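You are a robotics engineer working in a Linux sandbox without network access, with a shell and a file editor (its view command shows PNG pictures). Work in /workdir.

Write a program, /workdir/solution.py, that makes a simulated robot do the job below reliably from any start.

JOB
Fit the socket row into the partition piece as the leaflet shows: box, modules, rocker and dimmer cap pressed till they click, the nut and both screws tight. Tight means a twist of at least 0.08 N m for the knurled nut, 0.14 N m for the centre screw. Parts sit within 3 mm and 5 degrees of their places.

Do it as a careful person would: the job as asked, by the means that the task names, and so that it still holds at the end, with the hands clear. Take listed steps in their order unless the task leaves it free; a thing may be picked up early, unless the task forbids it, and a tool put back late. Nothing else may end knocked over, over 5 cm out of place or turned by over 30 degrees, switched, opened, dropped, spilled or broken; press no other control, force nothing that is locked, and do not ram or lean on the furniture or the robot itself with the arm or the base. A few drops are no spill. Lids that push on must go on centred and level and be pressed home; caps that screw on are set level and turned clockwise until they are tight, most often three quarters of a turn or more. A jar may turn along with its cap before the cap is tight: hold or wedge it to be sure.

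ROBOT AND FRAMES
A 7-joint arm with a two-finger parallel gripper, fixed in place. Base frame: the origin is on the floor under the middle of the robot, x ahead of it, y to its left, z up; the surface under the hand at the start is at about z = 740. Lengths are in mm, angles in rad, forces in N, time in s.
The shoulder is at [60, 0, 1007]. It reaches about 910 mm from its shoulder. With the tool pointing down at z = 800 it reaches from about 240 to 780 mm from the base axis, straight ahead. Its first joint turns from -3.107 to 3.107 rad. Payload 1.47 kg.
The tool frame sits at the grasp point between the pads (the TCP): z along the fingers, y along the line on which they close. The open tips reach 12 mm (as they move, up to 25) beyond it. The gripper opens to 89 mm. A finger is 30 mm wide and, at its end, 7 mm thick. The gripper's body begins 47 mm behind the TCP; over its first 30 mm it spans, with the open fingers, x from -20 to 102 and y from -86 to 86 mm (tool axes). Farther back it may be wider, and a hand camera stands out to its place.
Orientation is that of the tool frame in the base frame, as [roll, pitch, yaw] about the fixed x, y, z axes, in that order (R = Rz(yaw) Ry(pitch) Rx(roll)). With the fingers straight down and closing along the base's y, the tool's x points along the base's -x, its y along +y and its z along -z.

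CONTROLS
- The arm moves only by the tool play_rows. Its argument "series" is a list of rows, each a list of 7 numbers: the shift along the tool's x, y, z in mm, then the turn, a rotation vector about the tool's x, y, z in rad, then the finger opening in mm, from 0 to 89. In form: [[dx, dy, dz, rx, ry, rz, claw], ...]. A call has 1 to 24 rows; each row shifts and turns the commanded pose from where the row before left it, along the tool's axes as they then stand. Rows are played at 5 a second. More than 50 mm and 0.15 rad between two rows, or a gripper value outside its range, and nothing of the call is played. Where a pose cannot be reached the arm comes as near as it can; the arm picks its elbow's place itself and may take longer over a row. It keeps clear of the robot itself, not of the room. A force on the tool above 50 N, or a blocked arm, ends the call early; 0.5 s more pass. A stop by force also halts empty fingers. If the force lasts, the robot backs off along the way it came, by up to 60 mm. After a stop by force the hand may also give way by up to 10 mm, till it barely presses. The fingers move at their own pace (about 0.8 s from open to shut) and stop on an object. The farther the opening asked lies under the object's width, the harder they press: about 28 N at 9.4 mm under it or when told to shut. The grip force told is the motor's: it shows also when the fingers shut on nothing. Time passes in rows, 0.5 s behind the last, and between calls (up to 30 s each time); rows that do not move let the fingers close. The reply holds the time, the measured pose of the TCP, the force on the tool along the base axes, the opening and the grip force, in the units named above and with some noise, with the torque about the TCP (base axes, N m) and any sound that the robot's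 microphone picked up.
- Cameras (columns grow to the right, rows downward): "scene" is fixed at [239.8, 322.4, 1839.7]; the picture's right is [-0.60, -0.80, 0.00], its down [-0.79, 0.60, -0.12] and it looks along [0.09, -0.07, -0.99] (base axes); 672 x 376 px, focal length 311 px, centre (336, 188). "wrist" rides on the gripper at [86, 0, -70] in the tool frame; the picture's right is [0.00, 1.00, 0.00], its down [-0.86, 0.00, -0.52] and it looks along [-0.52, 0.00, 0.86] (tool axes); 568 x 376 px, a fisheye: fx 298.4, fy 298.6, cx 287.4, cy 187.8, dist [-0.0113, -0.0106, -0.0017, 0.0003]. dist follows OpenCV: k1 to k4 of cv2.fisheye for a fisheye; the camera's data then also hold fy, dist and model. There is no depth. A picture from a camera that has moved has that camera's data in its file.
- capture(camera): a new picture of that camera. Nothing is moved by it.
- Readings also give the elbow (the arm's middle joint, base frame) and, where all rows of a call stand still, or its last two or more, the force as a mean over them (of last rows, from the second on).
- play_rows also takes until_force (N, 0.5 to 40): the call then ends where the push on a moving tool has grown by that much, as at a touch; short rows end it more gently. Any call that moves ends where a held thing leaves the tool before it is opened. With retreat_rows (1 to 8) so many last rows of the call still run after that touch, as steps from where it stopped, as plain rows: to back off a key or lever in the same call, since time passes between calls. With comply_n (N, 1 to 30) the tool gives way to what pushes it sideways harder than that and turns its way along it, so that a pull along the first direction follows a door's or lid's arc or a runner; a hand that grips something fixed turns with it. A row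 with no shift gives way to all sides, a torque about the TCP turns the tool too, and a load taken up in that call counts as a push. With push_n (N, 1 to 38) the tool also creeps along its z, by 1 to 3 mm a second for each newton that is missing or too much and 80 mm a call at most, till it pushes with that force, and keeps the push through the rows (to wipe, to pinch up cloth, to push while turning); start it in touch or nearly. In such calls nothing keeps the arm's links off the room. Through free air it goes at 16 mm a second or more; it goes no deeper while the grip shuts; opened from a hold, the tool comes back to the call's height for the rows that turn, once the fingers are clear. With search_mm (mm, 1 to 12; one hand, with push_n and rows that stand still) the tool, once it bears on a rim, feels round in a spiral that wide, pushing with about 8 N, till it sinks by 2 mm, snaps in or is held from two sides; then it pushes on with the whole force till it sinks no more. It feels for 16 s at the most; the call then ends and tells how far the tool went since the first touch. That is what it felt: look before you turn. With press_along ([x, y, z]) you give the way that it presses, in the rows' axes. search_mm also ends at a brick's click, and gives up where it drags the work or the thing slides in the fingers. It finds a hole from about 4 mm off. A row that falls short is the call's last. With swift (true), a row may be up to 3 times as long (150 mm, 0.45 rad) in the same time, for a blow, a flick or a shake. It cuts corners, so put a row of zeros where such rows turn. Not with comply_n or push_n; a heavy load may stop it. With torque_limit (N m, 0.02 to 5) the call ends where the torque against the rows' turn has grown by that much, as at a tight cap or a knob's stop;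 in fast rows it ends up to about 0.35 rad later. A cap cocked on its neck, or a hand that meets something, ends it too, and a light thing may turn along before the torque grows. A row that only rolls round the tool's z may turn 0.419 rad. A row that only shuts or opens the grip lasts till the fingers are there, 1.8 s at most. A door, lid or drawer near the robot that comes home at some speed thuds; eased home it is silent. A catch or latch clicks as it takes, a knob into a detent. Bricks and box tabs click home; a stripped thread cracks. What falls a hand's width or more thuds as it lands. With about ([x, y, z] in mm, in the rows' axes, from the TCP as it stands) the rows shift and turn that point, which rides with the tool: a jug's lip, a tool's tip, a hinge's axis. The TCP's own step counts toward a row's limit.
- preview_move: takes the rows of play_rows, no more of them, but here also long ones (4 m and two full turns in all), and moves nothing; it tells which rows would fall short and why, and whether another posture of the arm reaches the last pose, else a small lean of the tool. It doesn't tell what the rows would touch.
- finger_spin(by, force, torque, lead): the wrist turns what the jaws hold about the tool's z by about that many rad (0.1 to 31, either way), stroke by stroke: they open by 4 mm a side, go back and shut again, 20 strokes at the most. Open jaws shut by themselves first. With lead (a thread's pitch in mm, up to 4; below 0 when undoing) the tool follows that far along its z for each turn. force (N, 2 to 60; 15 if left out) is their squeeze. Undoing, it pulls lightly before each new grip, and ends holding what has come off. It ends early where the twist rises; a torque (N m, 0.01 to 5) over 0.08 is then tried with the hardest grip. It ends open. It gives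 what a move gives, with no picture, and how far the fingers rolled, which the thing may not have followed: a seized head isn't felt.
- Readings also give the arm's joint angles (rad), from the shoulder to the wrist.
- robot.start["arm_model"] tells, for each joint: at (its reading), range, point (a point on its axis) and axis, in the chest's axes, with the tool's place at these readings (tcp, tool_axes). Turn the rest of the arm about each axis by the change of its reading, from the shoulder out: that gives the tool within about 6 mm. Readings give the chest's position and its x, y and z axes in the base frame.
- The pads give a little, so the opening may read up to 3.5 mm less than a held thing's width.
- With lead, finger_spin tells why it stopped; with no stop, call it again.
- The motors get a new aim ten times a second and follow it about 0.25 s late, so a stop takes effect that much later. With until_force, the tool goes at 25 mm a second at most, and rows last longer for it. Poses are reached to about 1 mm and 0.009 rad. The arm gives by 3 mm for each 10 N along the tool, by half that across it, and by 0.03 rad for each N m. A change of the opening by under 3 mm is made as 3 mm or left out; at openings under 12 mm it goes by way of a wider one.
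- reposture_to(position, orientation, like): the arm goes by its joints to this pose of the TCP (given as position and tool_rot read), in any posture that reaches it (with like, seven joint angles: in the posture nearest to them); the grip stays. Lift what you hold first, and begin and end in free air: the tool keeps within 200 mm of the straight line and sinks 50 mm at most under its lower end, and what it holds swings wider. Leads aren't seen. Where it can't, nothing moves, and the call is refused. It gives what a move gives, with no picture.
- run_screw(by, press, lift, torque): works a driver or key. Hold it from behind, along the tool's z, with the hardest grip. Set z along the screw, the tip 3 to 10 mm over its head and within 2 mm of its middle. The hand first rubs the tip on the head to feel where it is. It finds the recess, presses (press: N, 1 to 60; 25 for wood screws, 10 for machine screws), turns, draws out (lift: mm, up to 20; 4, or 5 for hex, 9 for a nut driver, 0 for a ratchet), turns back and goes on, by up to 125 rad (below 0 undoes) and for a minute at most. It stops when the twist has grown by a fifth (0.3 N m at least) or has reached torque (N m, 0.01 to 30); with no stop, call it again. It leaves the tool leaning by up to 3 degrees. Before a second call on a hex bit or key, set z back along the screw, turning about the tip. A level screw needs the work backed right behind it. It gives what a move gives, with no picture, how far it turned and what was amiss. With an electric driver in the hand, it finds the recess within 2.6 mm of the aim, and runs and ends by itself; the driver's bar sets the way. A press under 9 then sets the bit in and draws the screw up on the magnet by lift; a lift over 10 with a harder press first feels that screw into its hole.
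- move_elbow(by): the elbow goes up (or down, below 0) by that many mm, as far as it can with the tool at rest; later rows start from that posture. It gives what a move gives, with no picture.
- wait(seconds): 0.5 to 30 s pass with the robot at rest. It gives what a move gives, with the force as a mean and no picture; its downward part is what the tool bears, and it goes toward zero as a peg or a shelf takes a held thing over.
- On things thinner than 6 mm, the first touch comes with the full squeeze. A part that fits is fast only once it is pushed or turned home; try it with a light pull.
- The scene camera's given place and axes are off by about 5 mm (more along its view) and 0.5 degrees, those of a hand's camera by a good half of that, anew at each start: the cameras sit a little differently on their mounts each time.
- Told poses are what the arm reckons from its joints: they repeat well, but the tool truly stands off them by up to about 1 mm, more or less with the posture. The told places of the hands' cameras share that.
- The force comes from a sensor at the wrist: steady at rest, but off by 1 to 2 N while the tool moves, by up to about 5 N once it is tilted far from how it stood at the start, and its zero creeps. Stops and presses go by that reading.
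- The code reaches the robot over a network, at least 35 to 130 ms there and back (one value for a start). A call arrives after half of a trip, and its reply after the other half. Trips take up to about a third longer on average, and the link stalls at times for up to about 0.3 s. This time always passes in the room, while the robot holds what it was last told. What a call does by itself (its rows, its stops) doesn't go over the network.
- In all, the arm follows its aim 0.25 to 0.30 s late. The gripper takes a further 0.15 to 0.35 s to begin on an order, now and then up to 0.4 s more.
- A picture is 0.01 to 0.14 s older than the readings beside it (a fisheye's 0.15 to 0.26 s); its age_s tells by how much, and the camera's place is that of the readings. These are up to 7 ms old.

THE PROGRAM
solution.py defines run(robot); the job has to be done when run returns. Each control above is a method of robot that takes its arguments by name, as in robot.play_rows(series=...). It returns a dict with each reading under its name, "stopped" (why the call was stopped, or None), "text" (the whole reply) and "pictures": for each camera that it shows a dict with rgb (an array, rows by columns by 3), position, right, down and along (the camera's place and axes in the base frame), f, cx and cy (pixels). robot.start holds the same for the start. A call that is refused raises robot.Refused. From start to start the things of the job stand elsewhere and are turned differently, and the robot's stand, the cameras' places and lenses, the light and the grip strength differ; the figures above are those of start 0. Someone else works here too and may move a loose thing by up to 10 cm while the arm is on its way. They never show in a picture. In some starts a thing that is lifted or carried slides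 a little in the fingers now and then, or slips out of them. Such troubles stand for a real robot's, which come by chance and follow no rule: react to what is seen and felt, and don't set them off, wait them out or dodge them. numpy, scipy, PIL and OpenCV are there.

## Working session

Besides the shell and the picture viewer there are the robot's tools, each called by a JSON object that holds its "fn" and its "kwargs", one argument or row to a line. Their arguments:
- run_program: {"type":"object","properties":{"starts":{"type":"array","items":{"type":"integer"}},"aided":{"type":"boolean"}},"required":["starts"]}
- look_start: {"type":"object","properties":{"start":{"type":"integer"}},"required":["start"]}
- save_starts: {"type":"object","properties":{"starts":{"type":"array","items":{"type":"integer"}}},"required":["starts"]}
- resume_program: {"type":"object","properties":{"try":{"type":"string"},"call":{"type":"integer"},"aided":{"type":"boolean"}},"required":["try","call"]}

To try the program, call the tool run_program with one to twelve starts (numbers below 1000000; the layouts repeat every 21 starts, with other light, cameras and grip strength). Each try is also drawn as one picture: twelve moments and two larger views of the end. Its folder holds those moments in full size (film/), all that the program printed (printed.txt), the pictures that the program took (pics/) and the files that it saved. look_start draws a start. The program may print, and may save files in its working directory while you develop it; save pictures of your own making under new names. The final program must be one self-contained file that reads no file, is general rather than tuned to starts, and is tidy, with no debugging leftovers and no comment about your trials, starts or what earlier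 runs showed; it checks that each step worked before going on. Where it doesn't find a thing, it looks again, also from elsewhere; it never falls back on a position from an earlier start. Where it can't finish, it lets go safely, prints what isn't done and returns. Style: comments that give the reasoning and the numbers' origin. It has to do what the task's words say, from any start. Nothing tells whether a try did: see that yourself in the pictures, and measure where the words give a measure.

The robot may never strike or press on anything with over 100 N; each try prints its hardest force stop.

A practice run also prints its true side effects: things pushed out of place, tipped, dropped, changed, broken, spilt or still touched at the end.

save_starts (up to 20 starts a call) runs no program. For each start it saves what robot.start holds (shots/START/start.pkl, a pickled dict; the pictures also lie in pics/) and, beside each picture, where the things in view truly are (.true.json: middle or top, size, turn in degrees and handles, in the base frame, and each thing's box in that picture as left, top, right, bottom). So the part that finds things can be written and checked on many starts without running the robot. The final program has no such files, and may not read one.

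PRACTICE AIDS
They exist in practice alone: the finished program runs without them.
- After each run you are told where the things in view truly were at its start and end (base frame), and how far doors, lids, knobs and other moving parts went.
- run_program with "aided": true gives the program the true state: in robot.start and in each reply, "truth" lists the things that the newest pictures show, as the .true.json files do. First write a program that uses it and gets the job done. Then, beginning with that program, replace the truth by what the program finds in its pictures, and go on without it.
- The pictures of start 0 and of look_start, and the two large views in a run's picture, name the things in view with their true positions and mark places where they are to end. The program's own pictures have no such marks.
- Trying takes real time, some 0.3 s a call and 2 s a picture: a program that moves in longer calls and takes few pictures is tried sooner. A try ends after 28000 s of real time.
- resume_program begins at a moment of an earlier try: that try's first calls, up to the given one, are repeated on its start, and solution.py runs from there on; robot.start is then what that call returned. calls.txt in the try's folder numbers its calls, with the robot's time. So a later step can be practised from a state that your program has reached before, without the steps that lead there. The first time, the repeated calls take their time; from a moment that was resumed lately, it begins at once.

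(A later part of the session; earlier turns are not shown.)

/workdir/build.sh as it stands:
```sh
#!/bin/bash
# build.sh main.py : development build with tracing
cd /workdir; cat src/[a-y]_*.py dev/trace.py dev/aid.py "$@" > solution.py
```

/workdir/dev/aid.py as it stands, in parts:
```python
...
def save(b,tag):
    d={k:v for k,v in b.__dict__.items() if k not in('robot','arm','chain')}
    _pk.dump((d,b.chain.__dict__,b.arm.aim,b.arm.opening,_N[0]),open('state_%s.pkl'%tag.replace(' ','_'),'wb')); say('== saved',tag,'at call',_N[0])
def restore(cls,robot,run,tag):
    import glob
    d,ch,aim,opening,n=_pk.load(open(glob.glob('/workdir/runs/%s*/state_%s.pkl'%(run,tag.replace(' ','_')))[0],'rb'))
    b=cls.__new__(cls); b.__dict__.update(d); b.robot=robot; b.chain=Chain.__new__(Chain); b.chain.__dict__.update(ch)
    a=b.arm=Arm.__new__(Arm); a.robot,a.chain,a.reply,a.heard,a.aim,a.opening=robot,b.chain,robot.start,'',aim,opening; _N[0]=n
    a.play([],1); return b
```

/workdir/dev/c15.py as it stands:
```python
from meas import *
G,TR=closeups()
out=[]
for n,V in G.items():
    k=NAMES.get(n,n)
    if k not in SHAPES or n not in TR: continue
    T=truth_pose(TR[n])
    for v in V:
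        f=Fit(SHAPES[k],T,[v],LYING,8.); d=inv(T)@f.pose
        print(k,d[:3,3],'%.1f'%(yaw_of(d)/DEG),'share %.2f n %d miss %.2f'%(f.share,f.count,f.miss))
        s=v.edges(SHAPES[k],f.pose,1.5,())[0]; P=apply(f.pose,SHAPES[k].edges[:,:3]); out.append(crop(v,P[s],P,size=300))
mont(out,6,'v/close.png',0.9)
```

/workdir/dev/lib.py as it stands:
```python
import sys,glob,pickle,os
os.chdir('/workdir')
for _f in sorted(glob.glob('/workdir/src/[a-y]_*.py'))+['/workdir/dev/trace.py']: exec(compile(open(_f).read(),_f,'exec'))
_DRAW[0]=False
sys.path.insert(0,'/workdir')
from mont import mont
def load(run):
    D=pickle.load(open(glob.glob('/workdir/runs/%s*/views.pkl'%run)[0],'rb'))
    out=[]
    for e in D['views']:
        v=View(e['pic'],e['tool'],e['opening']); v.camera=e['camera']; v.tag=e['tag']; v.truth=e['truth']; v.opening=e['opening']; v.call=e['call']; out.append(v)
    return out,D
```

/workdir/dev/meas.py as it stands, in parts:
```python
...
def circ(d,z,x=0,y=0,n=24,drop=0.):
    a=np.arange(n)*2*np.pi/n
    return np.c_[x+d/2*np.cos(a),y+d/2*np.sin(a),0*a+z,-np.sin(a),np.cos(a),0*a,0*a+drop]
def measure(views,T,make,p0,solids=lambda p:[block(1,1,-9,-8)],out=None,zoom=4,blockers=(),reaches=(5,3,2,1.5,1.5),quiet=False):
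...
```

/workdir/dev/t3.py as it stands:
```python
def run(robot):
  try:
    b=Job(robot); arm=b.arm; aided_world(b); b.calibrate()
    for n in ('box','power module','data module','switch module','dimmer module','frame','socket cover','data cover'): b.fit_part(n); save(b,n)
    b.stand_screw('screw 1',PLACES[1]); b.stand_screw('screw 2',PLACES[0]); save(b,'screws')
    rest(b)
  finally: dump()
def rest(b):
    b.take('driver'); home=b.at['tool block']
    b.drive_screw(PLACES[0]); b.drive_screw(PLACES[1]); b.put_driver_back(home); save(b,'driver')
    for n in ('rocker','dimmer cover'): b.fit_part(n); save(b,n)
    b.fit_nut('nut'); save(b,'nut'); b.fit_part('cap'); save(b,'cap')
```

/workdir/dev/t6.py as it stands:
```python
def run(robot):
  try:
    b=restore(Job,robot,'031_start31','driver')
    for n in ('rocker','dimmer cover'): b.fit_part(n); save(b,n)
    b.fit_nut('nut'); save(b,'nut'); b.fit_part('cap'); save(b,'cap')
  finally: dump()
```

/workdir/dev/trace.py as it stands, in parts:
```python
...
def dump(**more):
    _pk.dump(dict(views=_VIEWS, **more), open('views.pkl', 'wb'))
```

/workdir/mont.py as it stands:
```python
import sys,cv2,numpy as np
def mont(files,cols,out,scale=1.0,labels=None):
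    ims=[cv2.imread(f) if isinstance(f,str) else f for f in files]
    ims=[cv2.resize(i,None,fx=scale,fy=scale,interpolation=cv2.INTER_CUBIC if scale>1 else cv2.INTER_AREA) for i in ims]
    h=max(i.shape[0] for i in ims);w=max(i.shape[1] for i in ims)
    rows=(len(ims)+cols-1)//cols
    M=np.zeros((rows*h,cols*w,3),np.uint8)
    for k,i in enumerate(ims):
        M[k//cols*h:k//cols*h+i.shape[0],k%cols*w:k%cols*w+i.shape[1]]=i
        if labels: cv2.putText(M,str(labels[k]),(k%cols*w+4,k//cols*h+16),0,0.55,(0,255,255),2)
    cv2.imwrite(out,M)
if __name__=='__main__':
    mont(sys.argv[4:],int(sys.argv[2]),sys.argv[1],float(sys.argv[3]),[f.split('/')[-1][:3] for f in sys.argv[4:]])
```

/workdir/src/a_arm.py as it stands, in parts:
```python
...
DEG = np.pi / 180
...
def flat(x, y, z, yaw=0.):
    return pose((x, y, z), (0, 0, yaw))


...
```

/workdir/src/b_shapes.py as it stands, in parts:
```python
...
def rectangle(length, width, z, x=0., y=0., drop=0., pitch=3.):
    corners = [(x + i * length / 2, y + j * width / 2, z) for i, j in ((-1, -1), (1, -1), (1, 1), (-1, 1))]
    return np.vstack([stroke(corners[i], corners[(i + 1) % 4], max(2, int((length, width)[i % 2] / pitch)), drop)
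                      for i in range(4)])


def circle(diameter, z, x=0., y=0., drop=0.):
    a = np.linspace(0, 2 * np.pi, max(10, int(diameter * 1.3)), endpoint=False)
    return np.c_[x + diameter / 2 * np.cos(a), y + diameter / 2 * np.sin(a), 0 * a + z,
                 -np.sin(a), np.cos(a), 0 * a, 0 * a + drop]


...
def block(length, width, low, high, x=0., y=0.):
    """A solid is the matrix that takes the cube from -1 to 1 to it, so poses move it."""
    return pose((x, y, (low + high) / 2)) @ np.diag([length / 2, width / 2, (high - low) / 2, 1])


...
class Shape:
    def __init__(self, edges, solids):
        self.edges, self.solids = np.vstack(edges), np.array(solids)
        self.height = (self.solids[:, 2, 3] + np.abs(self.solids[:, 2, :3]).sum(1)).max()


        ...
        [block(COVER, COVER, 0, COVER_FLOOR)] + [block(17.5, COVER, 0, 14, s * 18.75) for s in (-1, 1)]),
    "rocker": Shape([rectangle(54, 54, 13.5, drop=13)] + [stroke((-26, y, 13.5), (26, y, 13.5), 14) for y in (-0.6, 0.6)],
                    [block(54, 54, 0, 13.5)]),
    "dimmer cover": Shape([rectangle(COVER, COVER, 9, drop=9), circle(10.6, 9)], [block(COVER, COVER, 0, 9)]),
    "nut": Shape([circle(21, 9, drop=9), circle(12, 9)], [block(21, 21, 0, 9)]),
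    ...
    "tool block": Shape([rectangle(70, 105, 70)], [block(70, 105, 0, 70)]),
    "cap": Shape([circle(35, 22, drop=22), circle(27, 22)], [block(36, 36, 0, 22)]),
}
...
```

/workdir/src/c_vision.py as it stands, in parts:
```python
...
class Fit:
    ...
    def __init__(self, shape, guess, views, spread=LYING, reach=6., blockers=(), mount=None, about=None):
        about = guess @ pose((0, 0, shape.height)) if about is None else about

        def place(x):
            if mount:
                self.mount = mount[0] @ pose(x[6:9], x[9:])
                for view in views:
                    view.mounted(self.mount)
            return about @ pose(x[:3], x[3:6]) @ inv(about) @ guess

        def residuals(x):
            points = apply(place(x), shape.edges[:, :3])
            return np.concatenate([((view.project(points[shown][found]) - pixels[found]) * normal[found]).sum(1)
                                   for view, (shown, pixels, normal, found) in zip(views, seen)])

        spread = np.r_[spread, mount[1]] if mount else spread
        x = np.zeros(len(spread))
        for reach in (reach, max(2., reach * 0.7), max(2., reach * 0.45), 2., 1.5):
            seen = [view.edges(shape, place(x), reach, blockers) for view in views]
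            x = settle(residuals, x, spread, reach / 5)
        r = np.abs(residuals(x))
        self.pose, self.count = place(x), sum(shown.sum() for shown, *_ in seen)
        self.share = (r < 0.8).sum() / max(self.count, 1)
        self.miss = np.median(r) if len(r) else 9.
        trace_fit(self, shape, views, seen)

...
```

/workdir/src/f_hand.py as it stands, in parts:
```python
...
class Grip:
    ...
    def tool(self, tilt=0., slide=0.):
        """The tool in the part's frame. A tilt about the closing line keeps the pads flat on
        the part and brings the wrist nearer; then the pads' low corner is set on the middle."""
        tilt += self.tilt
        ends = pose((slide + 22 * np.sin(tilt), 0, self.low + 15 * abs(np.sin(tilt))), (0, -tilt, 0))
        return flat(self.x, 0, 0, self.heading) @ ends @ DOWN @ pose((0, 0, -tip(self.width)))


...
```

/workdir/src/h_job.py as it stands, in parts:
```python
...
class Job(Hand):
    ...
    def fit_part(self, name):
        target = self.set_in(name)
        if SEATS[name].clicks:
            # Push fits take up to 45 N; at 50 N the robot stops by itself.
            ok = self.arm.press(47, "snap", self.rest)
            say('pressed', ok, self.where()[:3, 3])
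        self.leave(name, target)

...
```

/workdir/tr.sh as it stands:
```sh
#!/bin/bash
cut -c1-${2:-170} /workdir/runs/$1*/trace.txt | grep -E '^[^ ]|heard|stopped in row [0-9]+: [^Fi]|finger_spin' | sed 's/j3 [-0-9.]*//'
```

View /workdir/v/rocker.png

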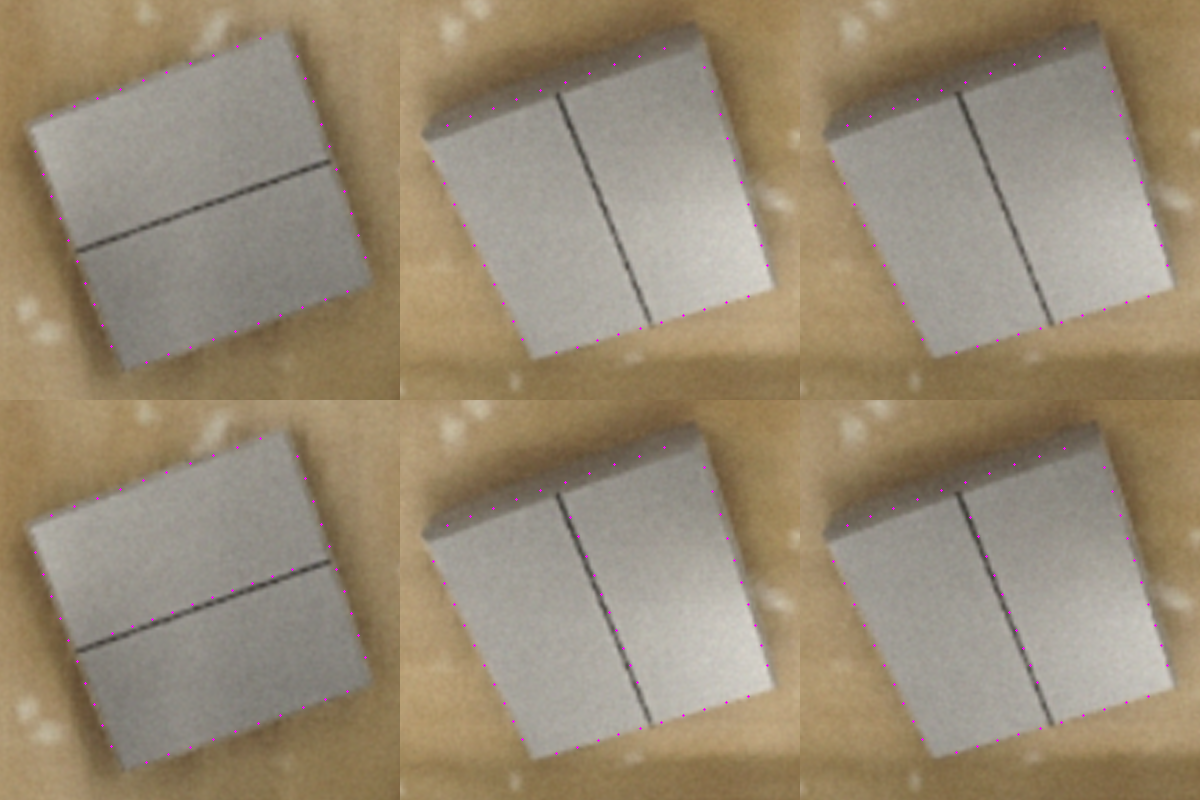

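```bash
cd /workdir; python3 - <<'E'
s=open('src/b_shapes.py').read()
a=s.index('    "rocker": Shape('); b=s.index('    "dimmer cover": Shape(')
s=s[:a]+'''    "rocker": Shape([rectangle(54, 54, 13.2, drop=13)], [block(54, 54, 0, 13.2)], slack=2.),
'''+s[b:]
s=s.replace('''    def __init__(self, edges, solids):
        self.edges, self.solids = np.vstack(edges), np.array(solids)''','''    """slack: how many pixels an edge may be off; a bevel shows one border or the other."""

    def __init__(self, edges, solids, slack=0.8):
        self.edges, self.solids, self.slack = np.vstack(edges), np.array(solids), slack''')
open('src/b_shapes.py','w').write(s)
s=open('src/c_vision.py').read()
s=s.replace("(r < 0.8).sum()","(r < shape.slack).sum()")
open('src/c_vision.py','w').write(s)
E
cd dev; python3 c15.py | grep rocker; cd ..; ./build.sh dev/t3.py dev/t6.py
```

```text
rocker [-1.12  0.79 -0.11] -0.0 share 0.99 n 72 miss 0.31
rocker [-2.4   0.18  0.2 ] -0.2 share 0.68 n 72 miss 0.29
rocker [-2.59  0.63 -0.83] -0.1 share 0.93 n 72 miss 0.53
```

{"fn": "resume_program", "kwargs": {
  "try": "031_start31",
  "call": 508
}}

```text
start 31: the program crashed; ended at 1263 s after 142 calls; force stops 0; side effects: sk knob is still touched; picture: runs/033_start31/film.png
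truly, at the start (base frame, mm): four-way frame middle [453.0, 127.0, 746.0], turned -2.0 degrees; socket cover middle [322.0, 221.0, 747.0], turned 102.0 degrees; data cover middle [551.0, 238.0, 747.0], turned -102.0 degrees; dimmer cover middle [418.0, 247.0, 744.0], turned -87.0 degrees; cavity box middle [355.0, -136.0, 765.0], turned -87.0 degrees; power module middle [395.0, -350.0, 759.0], turned 32.0 degrees; data module middle [317.0, -460.0, 759.0], turned -98.0 degrees; switch module middle [425.0, -489.0, 759.0], turned -104.0 degrees; dimmer module middle [662.0, -453.0, 770.0], turned -43.0 degrees; switch rocker middle [666.0, 162.0, 747.0], turned 110.0 degrees; knurled nut middle [509.0, -477.0, 744.0], turned 117.0 degrees; dimmer cap middle [617.0, -158.0, 751.0], turned 140.0 degrees; centre screw middle [272.0, -234.0, 744.0], turned 106.0 degrees; centre screw middle [511.0, -360.0, 744.0], turned -137.0 degrees; socket row leaflet middle [785.0, -146.0, 873.0], turned -95.0 degrees
truly, at the end (base frame, mm): four-way frame middle [495.0, -110.0, 809.0], turned 90.0 degrees; socket cover middle [495.0, -3.0, 817.0], turned 90.0 degrees; data cover middle [495.0, -74.0, 817.0], turned -90.0 degrees; dimmer cover middle [495.0, -216.0, 815.0], turned -90.0 degrees; dimmer module middle [495.0, -217.0, 808.0], turned -90.0 degrees; switch rocker middle [495.0, -145.0, 817.0], turned 90.0 degrees; knurled nut middle [495.0, -217.0, 824.0], turned 136.0 degrees; dimmer cap middle [494.0, -216.0, 897.0], turned 120.0 degrees; centre screw middle [495.0, -4.0, 816.0], turned 90.0 degrees; centre screw middle [495.0, -74.0, 816.0], turned 78.0 degrees; socket row leaflet middle [785.0, -146.0, 873.0], turned -95.0 degrees
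truly, parts that move: way bar (green end pushed in: it drives in; red: o slides from -5 (shut) to 5 (open) mm: 5 at the start, 5 to 5 on the way, 5 at the end; electric cross screwdriver shaft turns from 0 (shut) to 360 (open) degrees: -2902.8 at the start, -2902.8 to -2902.8 on the way, -2902.8 at the end
Traceback (most recent call last):
  File "solution.py", line 1178, in run
    b.fit_nut('nut'); save(b,'nut'); b.fit_part('cap'); save(b,'cap')
                                     ~~~~~~~~~~^^^^^^^
  File "solution.py", line 1009, in fit_part
    target = self.set_in(name)
  File "solution.py", line 991, in set_in
    T = self.line_up(target, seat.entry + 45)
  File "solution.py", line 957, in line_up
    raise Trouble(f"the {self.held} has shifted in the fingers")
<run_path>.Trouble: the cap has shifted in the fingers
```

```bash
cd /workdir; ./tr.sh 033 330; grep -E "fit [0-9]+ \['(cap|nut)" runs/033_start31/trace.txt | cut -c1-150
```

```text
in hand [-0.87 -0.65 29.52] [ -0.14   0.2  -90.25]
in hand [-0.91 -0.65 29.46] [ -0.14   0.24 -90.15]
landed 4.370077610763133 [35.67  1.08 74.34]
searched 1.3700776107631327 [35.5  -0.23 71.37]
in hand [-0.08 -0.48 29.99] [  2.78  -2.7  -90.09]
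  #532 rows3  t 960.2 [494.9, -145.2, 839.0] F [-10.4, 2.3, 27.0] w 55.2 27.9  heard: snap
pressed True [35.66  0.15 69.22]
rocker in partition [35.47  0.33 70.06] [  0.01  -1.32 179.58] 1.0
== saved rocker at call 540
in hand [ 0.72 -0.63 27.51] [ 0.08  0.08 90.17]
in hand [ 0.62 -0.64 27.37] [ 0.11  0.04 90.11]
landed 0.01756188098408984 [106.92   1.21  70.03]
in hand [ 0.7  -0.81 27.61] [ 0.11  0.02 90.15]
dimmer cover in partition [106.52   0.97  69.47] [ 0.15  0.18 -0.09] 1.0
== saved dimmer cover at call 563
in hand [ 0.33 -0.56 27.89] [  -0.35    0.05 -165.  ]
in hand [ 0.09 -0.63 27.84] [  -0.36    0.04 -165.  ]
landed 6.979791989874457 [106.49   1.02  85.96]
in hand [ 0.15 -0.15 27.88] [  -0.42    0.05 -165.  ]
  #582 finger_spin {'by': 12, 'force': 15, 'torque': 0.14, 'lead': 1.0} t 1070.8 [495.0, -216.2, 851.4] F [0.0, 0.2, 0.4] w 30.8 0.1   | fingers rolled: 12.008 | strokes: 5
spun [107.42   0.99  83.72]
  #583 finger_spin {'by': 12, 'force': 15, 'torque': 0.14, 'lead': 1.0} t 1120.0 [494.7, -215.9, 850.3] F [0.3, 0.1, 0.3] w 29.5 0.1   | fingers rolled: 12.008 | strokes: 5
spun [107.42   1.03  82.62]
  #584 finger_spin {'by': 12, 'force': 15, 'torque': 0.14, 'lead': 1.0} t 1168.9 [494.5, -216.0, 847.9] F [0.0, 0.2, 0.3] w 29.5 0.0   | fingers rolled: 12.008 | strokes: 5
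spun [107.78   1.02  80.23]
  #585 finger_spin {'by': 12, 'force': 15, 'torque': 0.14, 'lead': 1.0} t 1184.5 [494.6, -215.9, 847.6] F [0.3, 0.2, 0.2] w 29.5 0.1   | fingers rolled: 1.1 | strokes: 3 | stopped: the twist at the wrist rose to the torque asked for
spun [107.49   0.87  79.92]
nut in partition [106.79   0.26  79.36] [   0.07    0.04 -135.  ] 1.0
== saved nut at call 590
  #606 rows3  t 1213.4 [616.2, -156.0, 862.4] F [0.2, 0.3, 0.4] w 52.4 0.1   | heard: thud
  #619 rows3  t 1230.9 [616.2, -155.7, 861.9] F [0.1, -0.2, 0.4] w 52.0 0.1   | heard: thud
in hand [-0.33 -0.57 33.47] [   2.69   -0.7  -149.98]
   fit 18 ['nut'] [ 509.6  -475.61  740.03] [  0.  -0. 117.] share 1.00 n 37 miss 0.13
   fit 19 ['nut'] [ 509.69 -476.56  829.31] [ -0.05  -0.1  116.99] share 0.88 n 32 miss 0.22
   fit 20 ['nut'] [ 493.74 -214.78  884.56] [ -0.17   0.06 134.69] share 0.88 n 32 miss 0.36
   fit 22 ['nut'] [ 494.85 -215.82  825.72] [ -0.22   0.06 134.69] share 0.84 n 31 miss 0.23
   fit 23 ['nut'] [ 494.27 -215.68  819.17] [ -0.08   0.02 134.72] share 1.00 n 19 miss 0.11
   fit 24 ['cap'] [ 616.61 -156.62  739.99] [ -0.    0.  144.4] share 0.70 n 77 miss 0.26
   fit 25 ['cap'] [ 616.26 -156.5   739.99] [ -0.     0.   146.59] share 0.82 n 77 miss 0.20
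   fit 26 ['cap'] [ 615.77 -156.39  829.82] [ -0.03   0.04 144.37] share 0.42 n 69 miss 0.47
   fit 27 ['cap'] [ 616.18 -155.71  828.82] [  2.43  -0.11 144.36] share 0.46 n 69 miss 0.27
   fit 28 ['cap'] [ 615.3  -156.08  825.5 ] [  6.94  -0.29 144.24] share 0.23 n 70 miss 0.67
   fit 29 ['cap'] [ 616.04 -155.59  820.72] [  0.54  -0.01 144.37] share 0.12 n 69 miss 0.38
   fit 30 ['cap'] [ 616.93 -156.02  817.51] [ -0.14   0.06 144.37] share 0.10 n 69 miss 0.61
   fit 31 ['cap'] [ 613.99 -155.81  739.8 ] [ -0.     0.   142.35] share 0.83 n 77 miss 0.19
   fit 32 ['cap'] [ 615.85 -155.77  829.82] [ -0.39  -0.03 144.09] share 0.35 n 69 miss 0.74
   fit 33 ['cap'] [ 615.97 -154.96  828.79] [  2.5   -0.16 144.07] share 0.42 n 69 miss 0.40
   fit 34 ['cap'] [ 615.5  -155.67  825.88] [ -0.29  -0.04 144.09] share 0.30 n 70 miss 0.40
   fit 35 ['cap'] [ 615.77 -154.85  819.35] [ -0.94   0.01 144.08] share 0.14 n 69 miss 0.30
   fit 36 ['cap'] [ 616.28 -155.03  815.27] [  0.    -0.07 144.09] share 0.13 n 70 miss 0.23
   fit 37 ['cap'] [ 613.08 -154.11  739.79] [ -0.     0.   135.23] share 0.84 n 76 miss 0.19
   fit 38 ['cap'] [ 613.23 -153.79  739.77] [ -0.     0.   141.82] share 0.75 n 76 miss 0.27
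   fit 39 ['cap'] [ 613.03 -154.29  739.77] [ -0.     0.01 137.1 ] share 0.75 n 77 miss 0.29
   fit 40 ['cap'] [ 613.19 -154.22  739.76] [ -0.     0.01 140.79] share 0.74 n 78 miss 0.27
   fit 41 ['cap'] [ 613.   -154.3   739.75] [ -0.     0.   143.47] share 0.73 n 77 miss 0.21
   fit 42 ['cap'] [ 611.75 -154.39  829.19] [  0.29   0.11 141.  ] share 0.38 n 69 miss 0.60
   fit 43 ['cap'] [ 612.23 -153.88  828.33] [  2.92   0.57 140.98] share 0.54 n 69 miss 0.23
   fit 44 ['cap'] [ 611.29 -154.21  824.88] [  0.91   0.2  141.  ] share 0.30 n 69 miss 0.51
   fit 45 ['cap'] [ 611.32 -154.6   821.06] [  0.03   0.07 141.01] share 0.13 n 69 miss 0.38
   fit 46 ['cap'] [ 612.25 -153.97  816.48] [  1.6    0.34 141.  ] share 0.12 n 69 miss 0.18
   fit 47 ['cap'] [ 493.77 -215.25  884.99] [ -0.02   0.01 119.97] share 0.42 n 69 miss 0.20
   fit 48 ['cap'] [ 493.7  -215.21  884.96] [  0.21  -0.   119.97] share 0.42 n 69 miss 0.23
   fit 49 ['cap'] [ 492.84 -214.47  881.05] [  4.91  -0.01 119.91] share 0.16 n 69 miss 0.60
   fit 50 ['cap'] [ 494.86 -215.46  875.03] [  0.85   0.01 119.97] share 0.09 n 68 miss 0.40
   fit 51 ['cap'] [ 495.71 -215.95  870.41] [  0.44  -0.   119.97] share 0.13 n 68 miss 0.39
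```

```bash
cd /workdir; python3 - <<'E'
import cv2
from mont import mont
ims=[cv2.imread('runs/033_start31/fit%03d_%s.jpg'%(i,n))[150:750,330:830] for i,n in((24,'cap'),(26,'cap'),(47,'cap'),(19,'nut'),(22,'nut'),(23,'nut'))]
mont(ims,3,'v/cap.png',0.9)
E
```

```text
(no output)
```

View /workdir/v/cap.png

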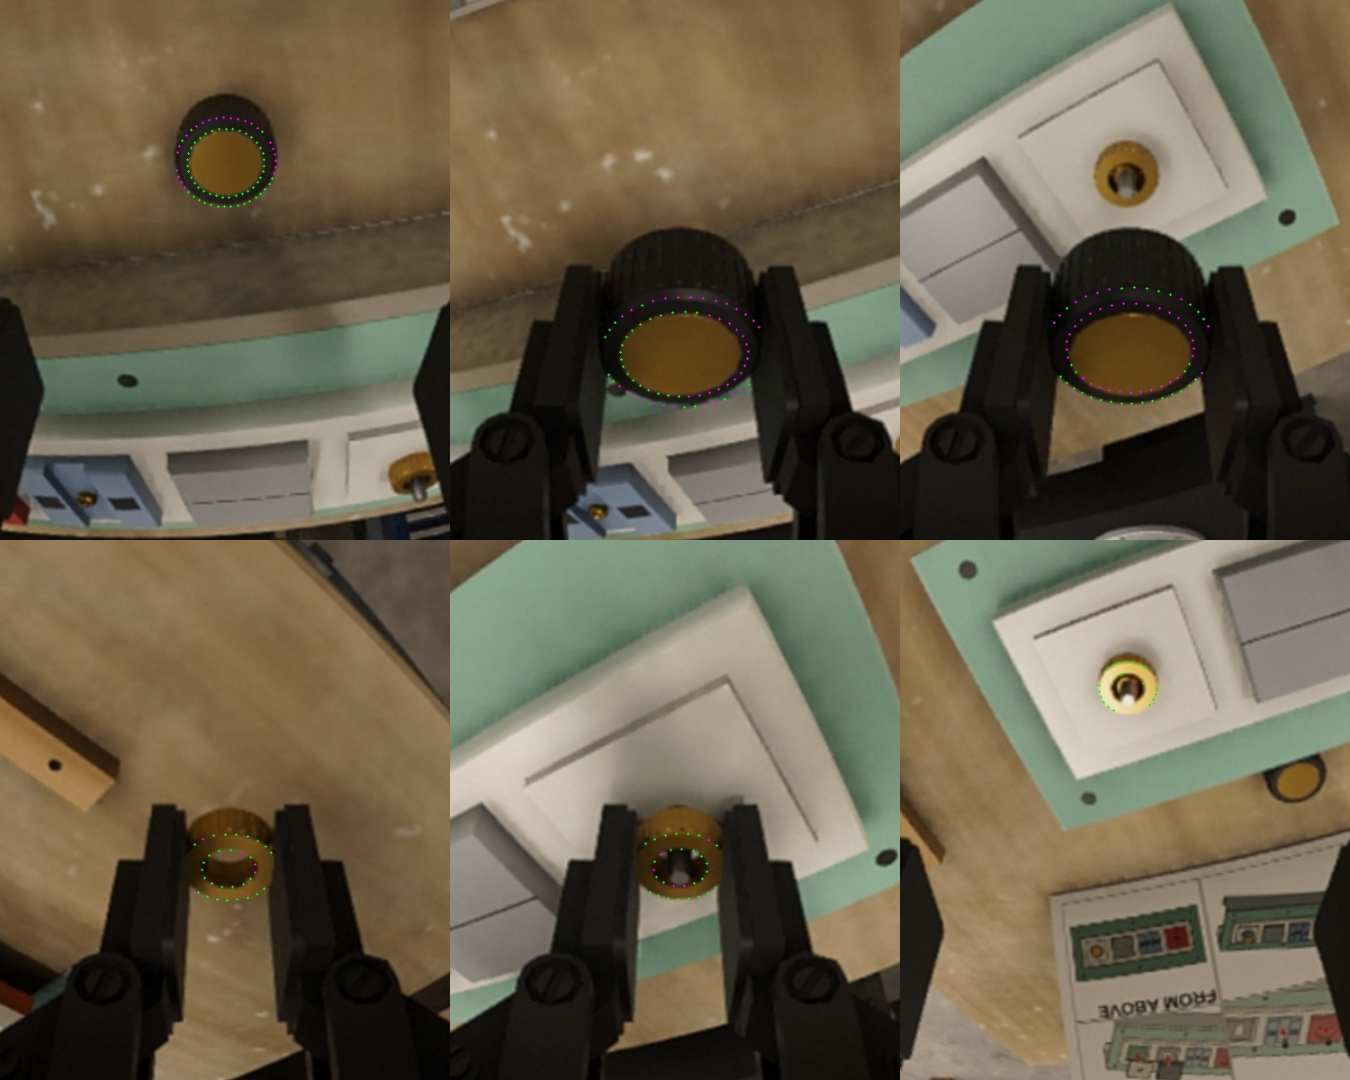

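```bash
cd /workdir; cat > dev/m7.py <<'E'
from meas import *
V,D=load('033')
for i,v in enumerate(V): print(i,v.tag,v.tool[:3,3],v.opening)
out=[]
T=flat(616.3,-156.5,739.8,0)
mk=lambda d,z,D,zD,B:[circ(d,z),circ(D,zD,drop=-20),circ(B,0)]
sol=lambda p:[block(25,25,0,20)]+[flat(0,0,0,a*np.pi/6)@block(34,9,0,19) for a in range(6)]
ci=[i for i,v in enumerate(V) if v.tag=='cap']
measure([V[ci[0]-1]],T,lambda d,D,B:mk(d,22,D,20.5,B),dict(d=26,D=35,B=36),solids=sol,out=out)
# held: the same pose relative to the tool
for i in ci[:2]:
  v=V[i]; measure([v],flat(*v.tool[:2,3],829.8),lambda d,D,B,zD:mk(d,22,D,zD,B),dict(d=26,D=35,B=36,zD=20.5),solids=sol,out=out)
mont(out,3,'v/cap.png')
E
cd dev; python3 m7.py
```

```text
0 None [666.  161.8 859. ] 88.3
1 rocker [666.1 162.1 859.4] 55.2
2 rocker [ 496.  -145.   894.1] 55.2
3 rocker [ 495.9 -145.1  840.6] 55.2
4 None [ 496.8 -145.   929.7] 88.8
5 None [418.  247.5 857.7] 88.8
6 dimmer cover [417.5 246.8 858. ] 54.8
7 dimmer cover [ 493.2 -216.   912.2] 54.8
8 dimmer cover [ 494.6 -216.4  837.2] 54.8
9 None [ 494.  -216.2  924.6] 88.8
10 None [ 508.8 -477.   857.4] 88.8
11 nut [ 509.1 -476.8  857.2] 20.4
12 nut [ 493.4 -215.3  912.4] 20.4
13 nut [ 494.7 -215.9  853.6] 19.9
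14 None [ 494.2 -215.8  937.9] 88.3
15 None [ 617.  -157.6  863. ] 88.3
16 None [ 616.3 -156.9  863. ] 88.3
17 cap [ 616.3 -156.   862.4] 35.5
18 None [ 616.3 -156.   862.4] 88.8
19 cap [ 616.2 -155.6  861.9] 35.5
20 None [ 616.2 -155.7  861.9] 88.8
21 None [ 613.1 -154.5  862.2] 88.8
22 None [ 613.3 -153.8  862.3] 88.8
23 None [ 613.3 -153.8  862.3] 88.8
24 None [ 613.3 -153.9  862.2] 88.8
25 cap [ 612.6 -154.5  861.8] 35.2
26 cap [ 492.9 -215.1  918.3] 35.2
{'d': 25.76, 'D': 35.69, 'B': 36.33} miss 0.09 56 [ 616.26 -156.48  739.8 ] -0.0
{'d': 25.87, 'D': 32.61, 'B': 36.5, 'zD': 21.98} miss 0.19 53 [ 616.2  -155.63  829.8 ] 0.1
{'d': 25.83, 'D': 32.94, 'B': 36.73, 'zD': 21.78} miss 0.11 52 [ 616.01 -154.9   829.8 ] -0.1
```

View /workdir/v/cap.png

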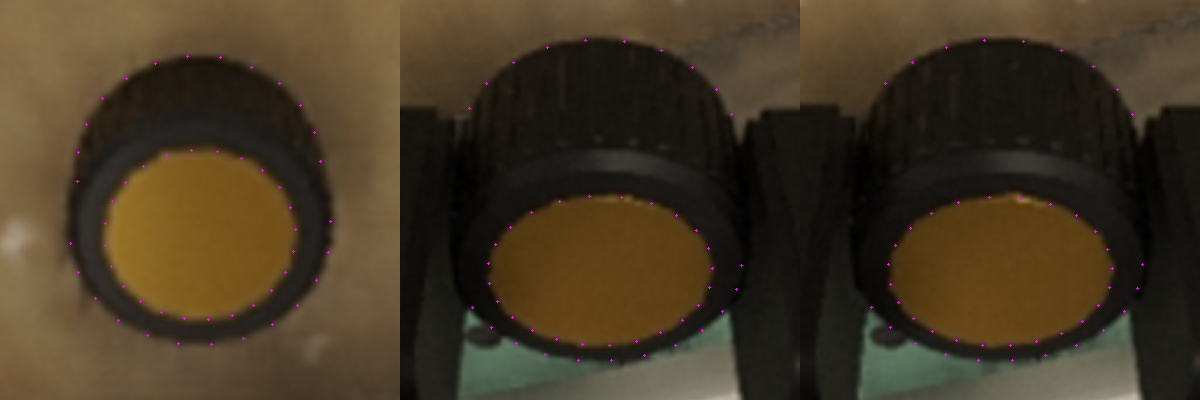

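```bash
cd /workdir; python3 - <<'E'
s=open('src/b_shapes.py').read()
s=s.replace('''    "cap": Shape([circle(35, 22, drop=22), circle(27, 22)], [block(36, 36, 0, 22)]),''',
'''    # The cap is black but for the disc on its top; of its outline only the foot is sharp.
    "cap": Shape([circle(25.8, 22), circle(36.4, 0)], [flat(0, 0, 0, a * DEG) @ block(35, 9.4, 0, 22) for a in range(0, 180, 30)]),''')
open('src/b_shapes.py','w').write(s)
E
cat > dev/t6.py <<'E'
def run(robot):
  try:
    b=restore(Job,robot,'033_start31','nut')
    b.fit_part('cap'); save(b,'cap')
  finally: dump()
E
./build.sh dev/t3.py dev/t6.py
```

```text
(no output)
```

{"fn": "resume_program", "kwargs": {
  "try": "033_start31",
  "call": 590
}}

```text
start 31: the program ran to its end; ended at 1235 s after 34 calls; force stops 0; side effects: none; picture: runs/034_start31/film.png
truly, at the start (base frame, mm): four-way frame middle [453.0, 127.0, 746.0], turned -2.0 degrees; socket cover middle [322.0, 221.0, 747.0], turned 102.0 degrees; data cover middle [551.0, 238.0, 747.0], turned -102.0 degrees; dimmer cover middle [418.0, 247.0, 744.0], turned -87.0 degrees; cavity box middle [355.0, -136.0, 765.0], turned -87.0 degrees; power module middle [395.0, -350.0, 759.0], turned 32.0 degrees; data module middle [317.0, -460.0, 759.0], turned -98.0 degrees; switch module middle [425.0, -489.0, 759.0], turned -104.0 degrees; dimmer module middle [662.0, -453.0, 770.0], turned -43.0 degrees; switch rocker middle [666.0, 162.0, 747.0], turned 110.0 degrees; knurled nut middle [509.0, -477.0, 744.0], turned 117.0 degrees; dimmer cap middle [617.0, -158.0, 751.0], turned 140.0 degrees; centre screw middle [272.0, -234.0, 744.0], turned 106.0 degrees; centre screw middle [511.0, -360.0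, 744.0], turned -137.0 degrees; socket row leaflet middle [785.0, -146.0, 873.0], turned -95.0 degrees
truly, at the end (base frame, mm): four-way frame middle [495.0, -110.0, 809.0], turned 90.0 degrees; socket cover middle [495.0, -3.0, 817.0], turned 90.0 degrees; data cover middle [495.0, -74.0, 817.0], turned -90.0 degrees; dimmer cover middle [495.0, -216.0, 815.0], turned -90.0 degrees; switch rocker middle [495.0, -145.0, 817.0], turned 90.0 degrees; dimmer cap middle [495.0, -217.0, 831.0], turned 134.0 degrees; centre screw middle [495.0, -4.0, 816.0], turned 90.0 degrees; centre screw middle [495.0, -74.0, 816.0], turned 78.0 degrees; socket row leaflet middle [785.0, -146.0, 873.0], turned -95.0 degrees
truly, parts that move: way bar (green end pushed in: it drives in; red: o slides from -5 (shut) to 5 (open) mm: 5 at the start, 5 to 5 on the way, 5 at the end; electric cross screwdriver shaft turns from 0 (shut) to 360 (open) degrees: -2902.8 at the start, -2902.8 to -2902.8 on the way, -2902.8 at the end
```

```bash
cd /workdir; ./tr.sh 034 330; grep -E "fit [0-9]+ \['(cap|nut)" runs/034_start31/trace.txt | cut -c1-150; tail -22 runs/034_start31/trace.txt | cut -c1-150
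```

```text
in hand [ 0.36 -0.33 31.96] [   0.07    0.02 -165.  ]
in hand [ 0.05 -0.65 31.92] [   0.07    0.03 -165.  ]
landed 1.277815820456567 [105.92   0.73  81.28]
in hand [ 0.09 -0.2  31.93] [   0.06    0.05 -165.  ]
  #616 rows3  t 1225.4 [494.2, -215.6, 851.5] F [-7.3, 4.0, 24.4] w 35.5 28.4  heard: snap
pressed True [106.78   0.43  79.77]
cap in partition [106.35   0.39  79.53] [  -0.1    -0.06 -135.  ] 0.9661016949152542
== saved cap at call 624
   fit 1 ['cap'] [ 616.12 -156.58  739.92] [  0.01   0.   143.94] share 0.96 n 57 miss 0.11
   fit 2 ['cap'] [ 616.44 -156.37  739.85] [  0.02   0.   141.16] share 0.95 n 59 miss 0.11
   fit 3 ['cap'] [ 615.87 -156.08  830.04] [  0.05  -0.15 143.8 ] share 0.98 n 52 miss 0.30
   fit 4 ['cap'] [ 494.05 -214.71  884.78] [  0.07   0.07 134.92] share 0.96 n 52 miss 0.24
   fit 6 ['cap'] [ 494.66 -215.32  821.07] [  0.05   0.06 134.92] share 0.96 n 52 miss 0.21
   fit 7 ['cap'] [ 494.41 -215.23  819.33] [  0.11  -0.03 134.72] share 0.97 n 59 miss 0.15
  #610 rows2 {'until_force': 8} t 1217.1 [494.2, -215.4, 875.8] F [-0.1, 0.0, 0.3] w 35.5 27.2 j3 -0.02 
  #611 rows14 {'until_force': 5} t 1220.6 [494.4, -215.3, 853.0] F [-0.1, 0.0, 0.6] w 35.5 28.3 j3 -0.02 stopped in row 14: FORCE
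landed 1.277815820456567 [105.92   0.73  81.28]
  #612 rows1  t 1221.5 [494.5, -215.4, 853.0] F [-0.2, 0.0, 0.4] w 35.5 28.1 j3 -0.02 
  #613 capture 4 cap
   fit 6 ['cap'] [ 494.66 -215.32  821.07] [  0.05   0.06 134.92] share 0.96 n 52 miss 0.21
in hand [ 0.09 -0.2  31.93] [   0.06    0.05 -165.  ]
  #614 rows3  t 1222.9 [494.6, -215.5, 852.8] F [-4.7, 2.1, 9.7] w 35.5 27.6 j3 -0.02 
  #615 rows3  t 1224.2 [494.5, -215.6, 852.7] F [-7.1, 3.4, 18.2] w 35.5 27.3 j3 -0.02 
  #616 rows3  t 1225.4 [494.2, -215.6, 851.5] F [-7.3, 4.0, 24.4] w 35.5 28.4 j3 -0.02 heard: snap
  #617 rows4  t 1226.8 [494.3, -215.6, 851.5] F [3.9, -1.6, -4.1] w 35.2 28.2 j3 -0.03 
  #618 rows2  t 1227.9 [494.3, -215.6, 851.5] F [-2.6, 2.8, 3.2] w 35.5 27.8 j3 -0.03 
  #619 rows2  t 1228.9 [494.3, -215.6, 851.5] F [0.0, 0.2, 0.3] w 35.2 27.8 j3 -0.03 
pressed True [106.78   0.43  79.77]
  #620 rows3  t 1230.5 [494.2, -215.6, 851.5] F [-0.1, -0.2, 0.2] w 43.9 0.1 j3 -0.03 
  #621 rows3  t 1231.8 [493.3, -215.3, 941.1] F [0.2, 0.2, 0.3] w 43.9 0.1 j3 -0.03 
  #622 rows3  t 1233.8 [494.0, -215.9, 941.5] F [0.0, -0.3, 0.1] w 88.8 0.2 j3 -0.03 
  #623 rows1  t 1234.7 [494.0, -215.9, 941.5] F [0.2, -0.4, 0.2] w 88.8 0.1 j3 -0.03 
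  #624 capture 5 None
   fit 7 ['cap'] [ 494.41 -215.23  819.33] [  0.11  -0.03 134.72] share 0.97 n 59 miss 0.15
cap in partition [106.35   0.39  79.53] [  -0.1    -0.06 -135.  ] 0.9661016949152542
== saved cap at call 624
```

View /workdir/runs/034_start31/film.png

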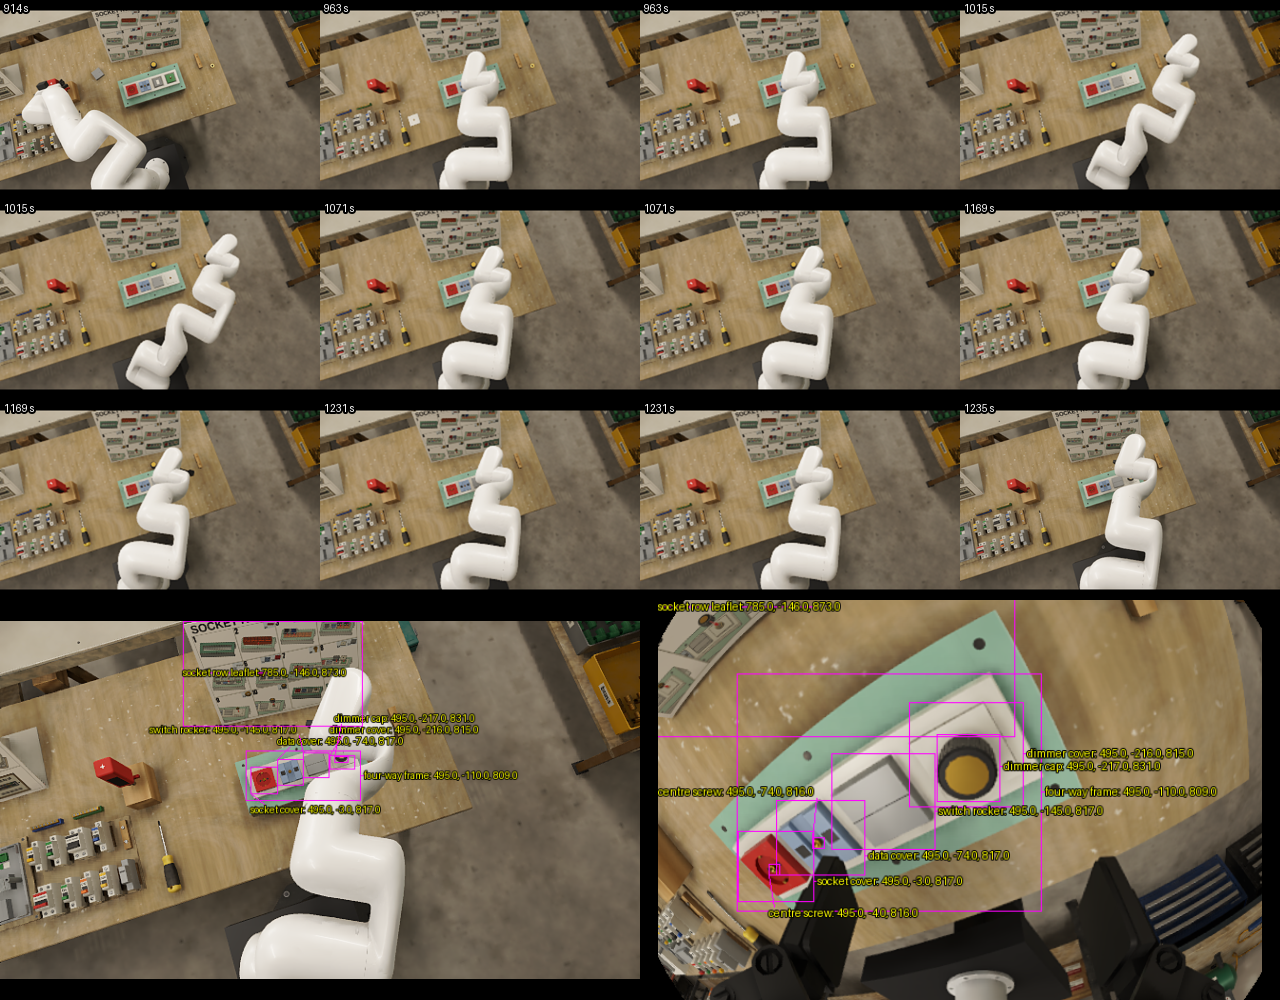

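```bash
cd /workdir
cat > dev/sv.py <<'E'
from lib import *
def survey(s):
    f=[x for x in glob.glob('/workdir/runs/0*_start%d/log.pkl'%s) if x.split('/')[3][:3] in('009','010','011')][0]
    return pickle.load(open(f,'rb'))
E
cd dev; python3 -c "
from sv import *
L=survey(9); print(L.keys()); e=L['log'][0]; print({k:(type(v)) for k,v in e.items()})
for e in L['log']: print(e['p'],e['pic']['position'],e['pic']['along'],e['pic']['right'])
mont([e['pic']['rgb'][...,::-1] for e in L['log']],3,'v/s.png',0.85)
S=[pickle.load(open('shots/%d/start.pkl'%i,'rb')) for i in range(20)]
for s in S: print(s['position'],s['tool_rot'],s['pictures']['scene']['position'],np.round(s['pictures']['scene']['along'],2))
mont([s['pictures']['scene']['rgb'][...,::-1] for s in S],4,'v/s2.png',0.6)
"
```

```text
dict_keys(['log', 'b', 'o', 'start'])
{'pic': <class 'dict'>, 'p': <class 'numpy.ndarray'>, 'R': <class 'numpy.ndarray'>, 'q': <class 'numpy.ndarray'>, 'truth': <class 'list'>, 'tag': <class 'str'>, 'cam': <class 'str'>, 'width': <class 'float'>}
[ 384.5  291.9 1036.3] [ 421.3  292.3 1139.8] [ 0. -0. -1.] [ 0. -1.  0.]
[384.5  73.7 965.3] [ 421.6   73.8 1069. ] [-0. -0. -1.] [ 0. -1.  0.]
[ 384.5 -146.7  964.5] [ 421.1 -147.1 1068. ] [ 0. -0. -1.] [-0. -1.  0.]
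[ 385.2 -367.7  964.6] [ 422.2 -368.4 1068.2] [-0.    0.01 -1.  ] [-0.   -1.   -0.01]
[ 385.2 -367.7  964.6] [ 257.3 -898.4 1419. ] [ 0.15  0.8  -0.58] [ 0.98 -0.19  0.  ]
[ 515.8 -366.6  956.4] [ 533.9 -366.3 1064.5] [ 0.17 -0.   -0.99] [ 0. -1.  0.]
[ 516.3 -146.8  955.4] [ 534.1 -146.9 1064.1] [ 0.18  0.   -0.98] [ 0. -1. -0.]
[516.6  73.5 955.2] [ 534.7   73.8 1064. ] [ 0.18 -0.   -0.98] [-0. -1.  0.]
[ 502.9  292.3 1025. ] [ 521.3  292.3 1133.6] [ 0.17  0.   -0.99] [ 0. -1. -0.]
[ 462.1 -178.   921.7] [ 461.6 -268.8  984.9] [ 0.    0.57 -0.82] [-1. -0. -0.]
[462.5 104.8 922.1] [462.  195.8 984.7] [-0.   -0.58 -0.82] [ 1. -0. -0.]
[217.2, 316.0, 1001.7] [-3.141, 0.0, -3.141] [ 239.8  322.4 1839.7] [ 0.09 -0.07 -0.99]
[416.8, 333.7, 1031.3] [-3.142, 0.0, 3.141] [ 276.9 -138.3 1867.8] [ 0.13  0.03 -0.99]
[391.4, 285.8, 1080.0] [-3.142, 0.0, 3.141] [ 260.    10.8 1901.8] [ 0.16 -0.03 -0.99]
[431.6, 314.4, 1034.7] [3.142, 0.0, -3.142] [ 223.   -17.9 2190.1] [ 0.07  0.23 -0.97]
[105.3, 470.1, 1007.4] [3.141, 0.0, -3.141] [ 279.5  169.8 1808.4] [ 0.23  0.14 -0.96]
[399.4, 355.2, 1077.6] [-3.141, 0.0, -3.14] [  -9.7  110.9 2170.5] [ 0.3   0.09 -0.95]
[449.4, -110.7, 1008.8] [-3.141, 0.002, 3.142] [ 202.3  343.2 1812.7] [ 0.26 -0.23 -0.94]
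[415.2, -312.4, 1048.5] [-3.14, 0.002, 3.142] [ 256.2   11.1 1822.1] [ 0.2  -0.07 -0.98]
[433.5, -84.8, 1097.8] [-3.141, 0.002, -3.14] [ 261.6  106.1 2195.8] [ 0.03 -0.24 -0.97]
[414.2, -30.0, 1067.1] [3.141, 0.0, 3.142] [ 257.3 -898.4 1419. ] [ 0.15  0.8  -0.58]
[389.8, 48.2, 1081.9] [3.142, 0.0, 3.142] [  43.3   11.9 2157.3] [ 0.24 -0.11 -0.96]
[401.3, 166.2, 1074.8] [3.142, 0.0, 3.14] [ 423.5   71.8 1826.6] [-0.06  0.19 -0.98]
[370.0, 150.4, 1043.3] [-3.138, 0.0, -3.14] [  59.2  -33.2 2193.9] [ 0.22  0.24 -0.94]
[433.3, 311.9, 1043.8] [3.141, 0.0, 3.142] [  72.6   -0.5 2139.6] [ 0.27  0.22 -0.94]
[412.4, -209.6, 1038.6] [-3.141, 0.0, -3.14] [ 278.6  -82.9 1878.2] [ 0.09  0.07 -0.99]
[284.3, 432.8, 1084.1] [3.142, 0.0, 3.142] [ 379.4  124.1 1857.5] [ 0.03  0.09 -1.  ]
[401.6, 341.8, 1081.2] [-3.142, 0.0, -3.141] [ 220.4  -23.2 1891.5] [ 0.21 -0.03 -0.98]
[390.5, 31.0, 1075.7] [-3.14, 0.0, -3.142] [ 279.5   30.8 1861.4] [ 0.06  0.22 -0.97]
[242.2, -444.5, 1020.7] [-3.139, 0.0, -3.14] [ 427.5  254.5 1657.8] [ 0.01 -0.6  -0.8 ]
[306.9, 419.0, 1106.1] [-3.142, 0.0, 3.141] [ 344.1   -9.5 1791.7] [ 0.18  0.36 -0.92]
```

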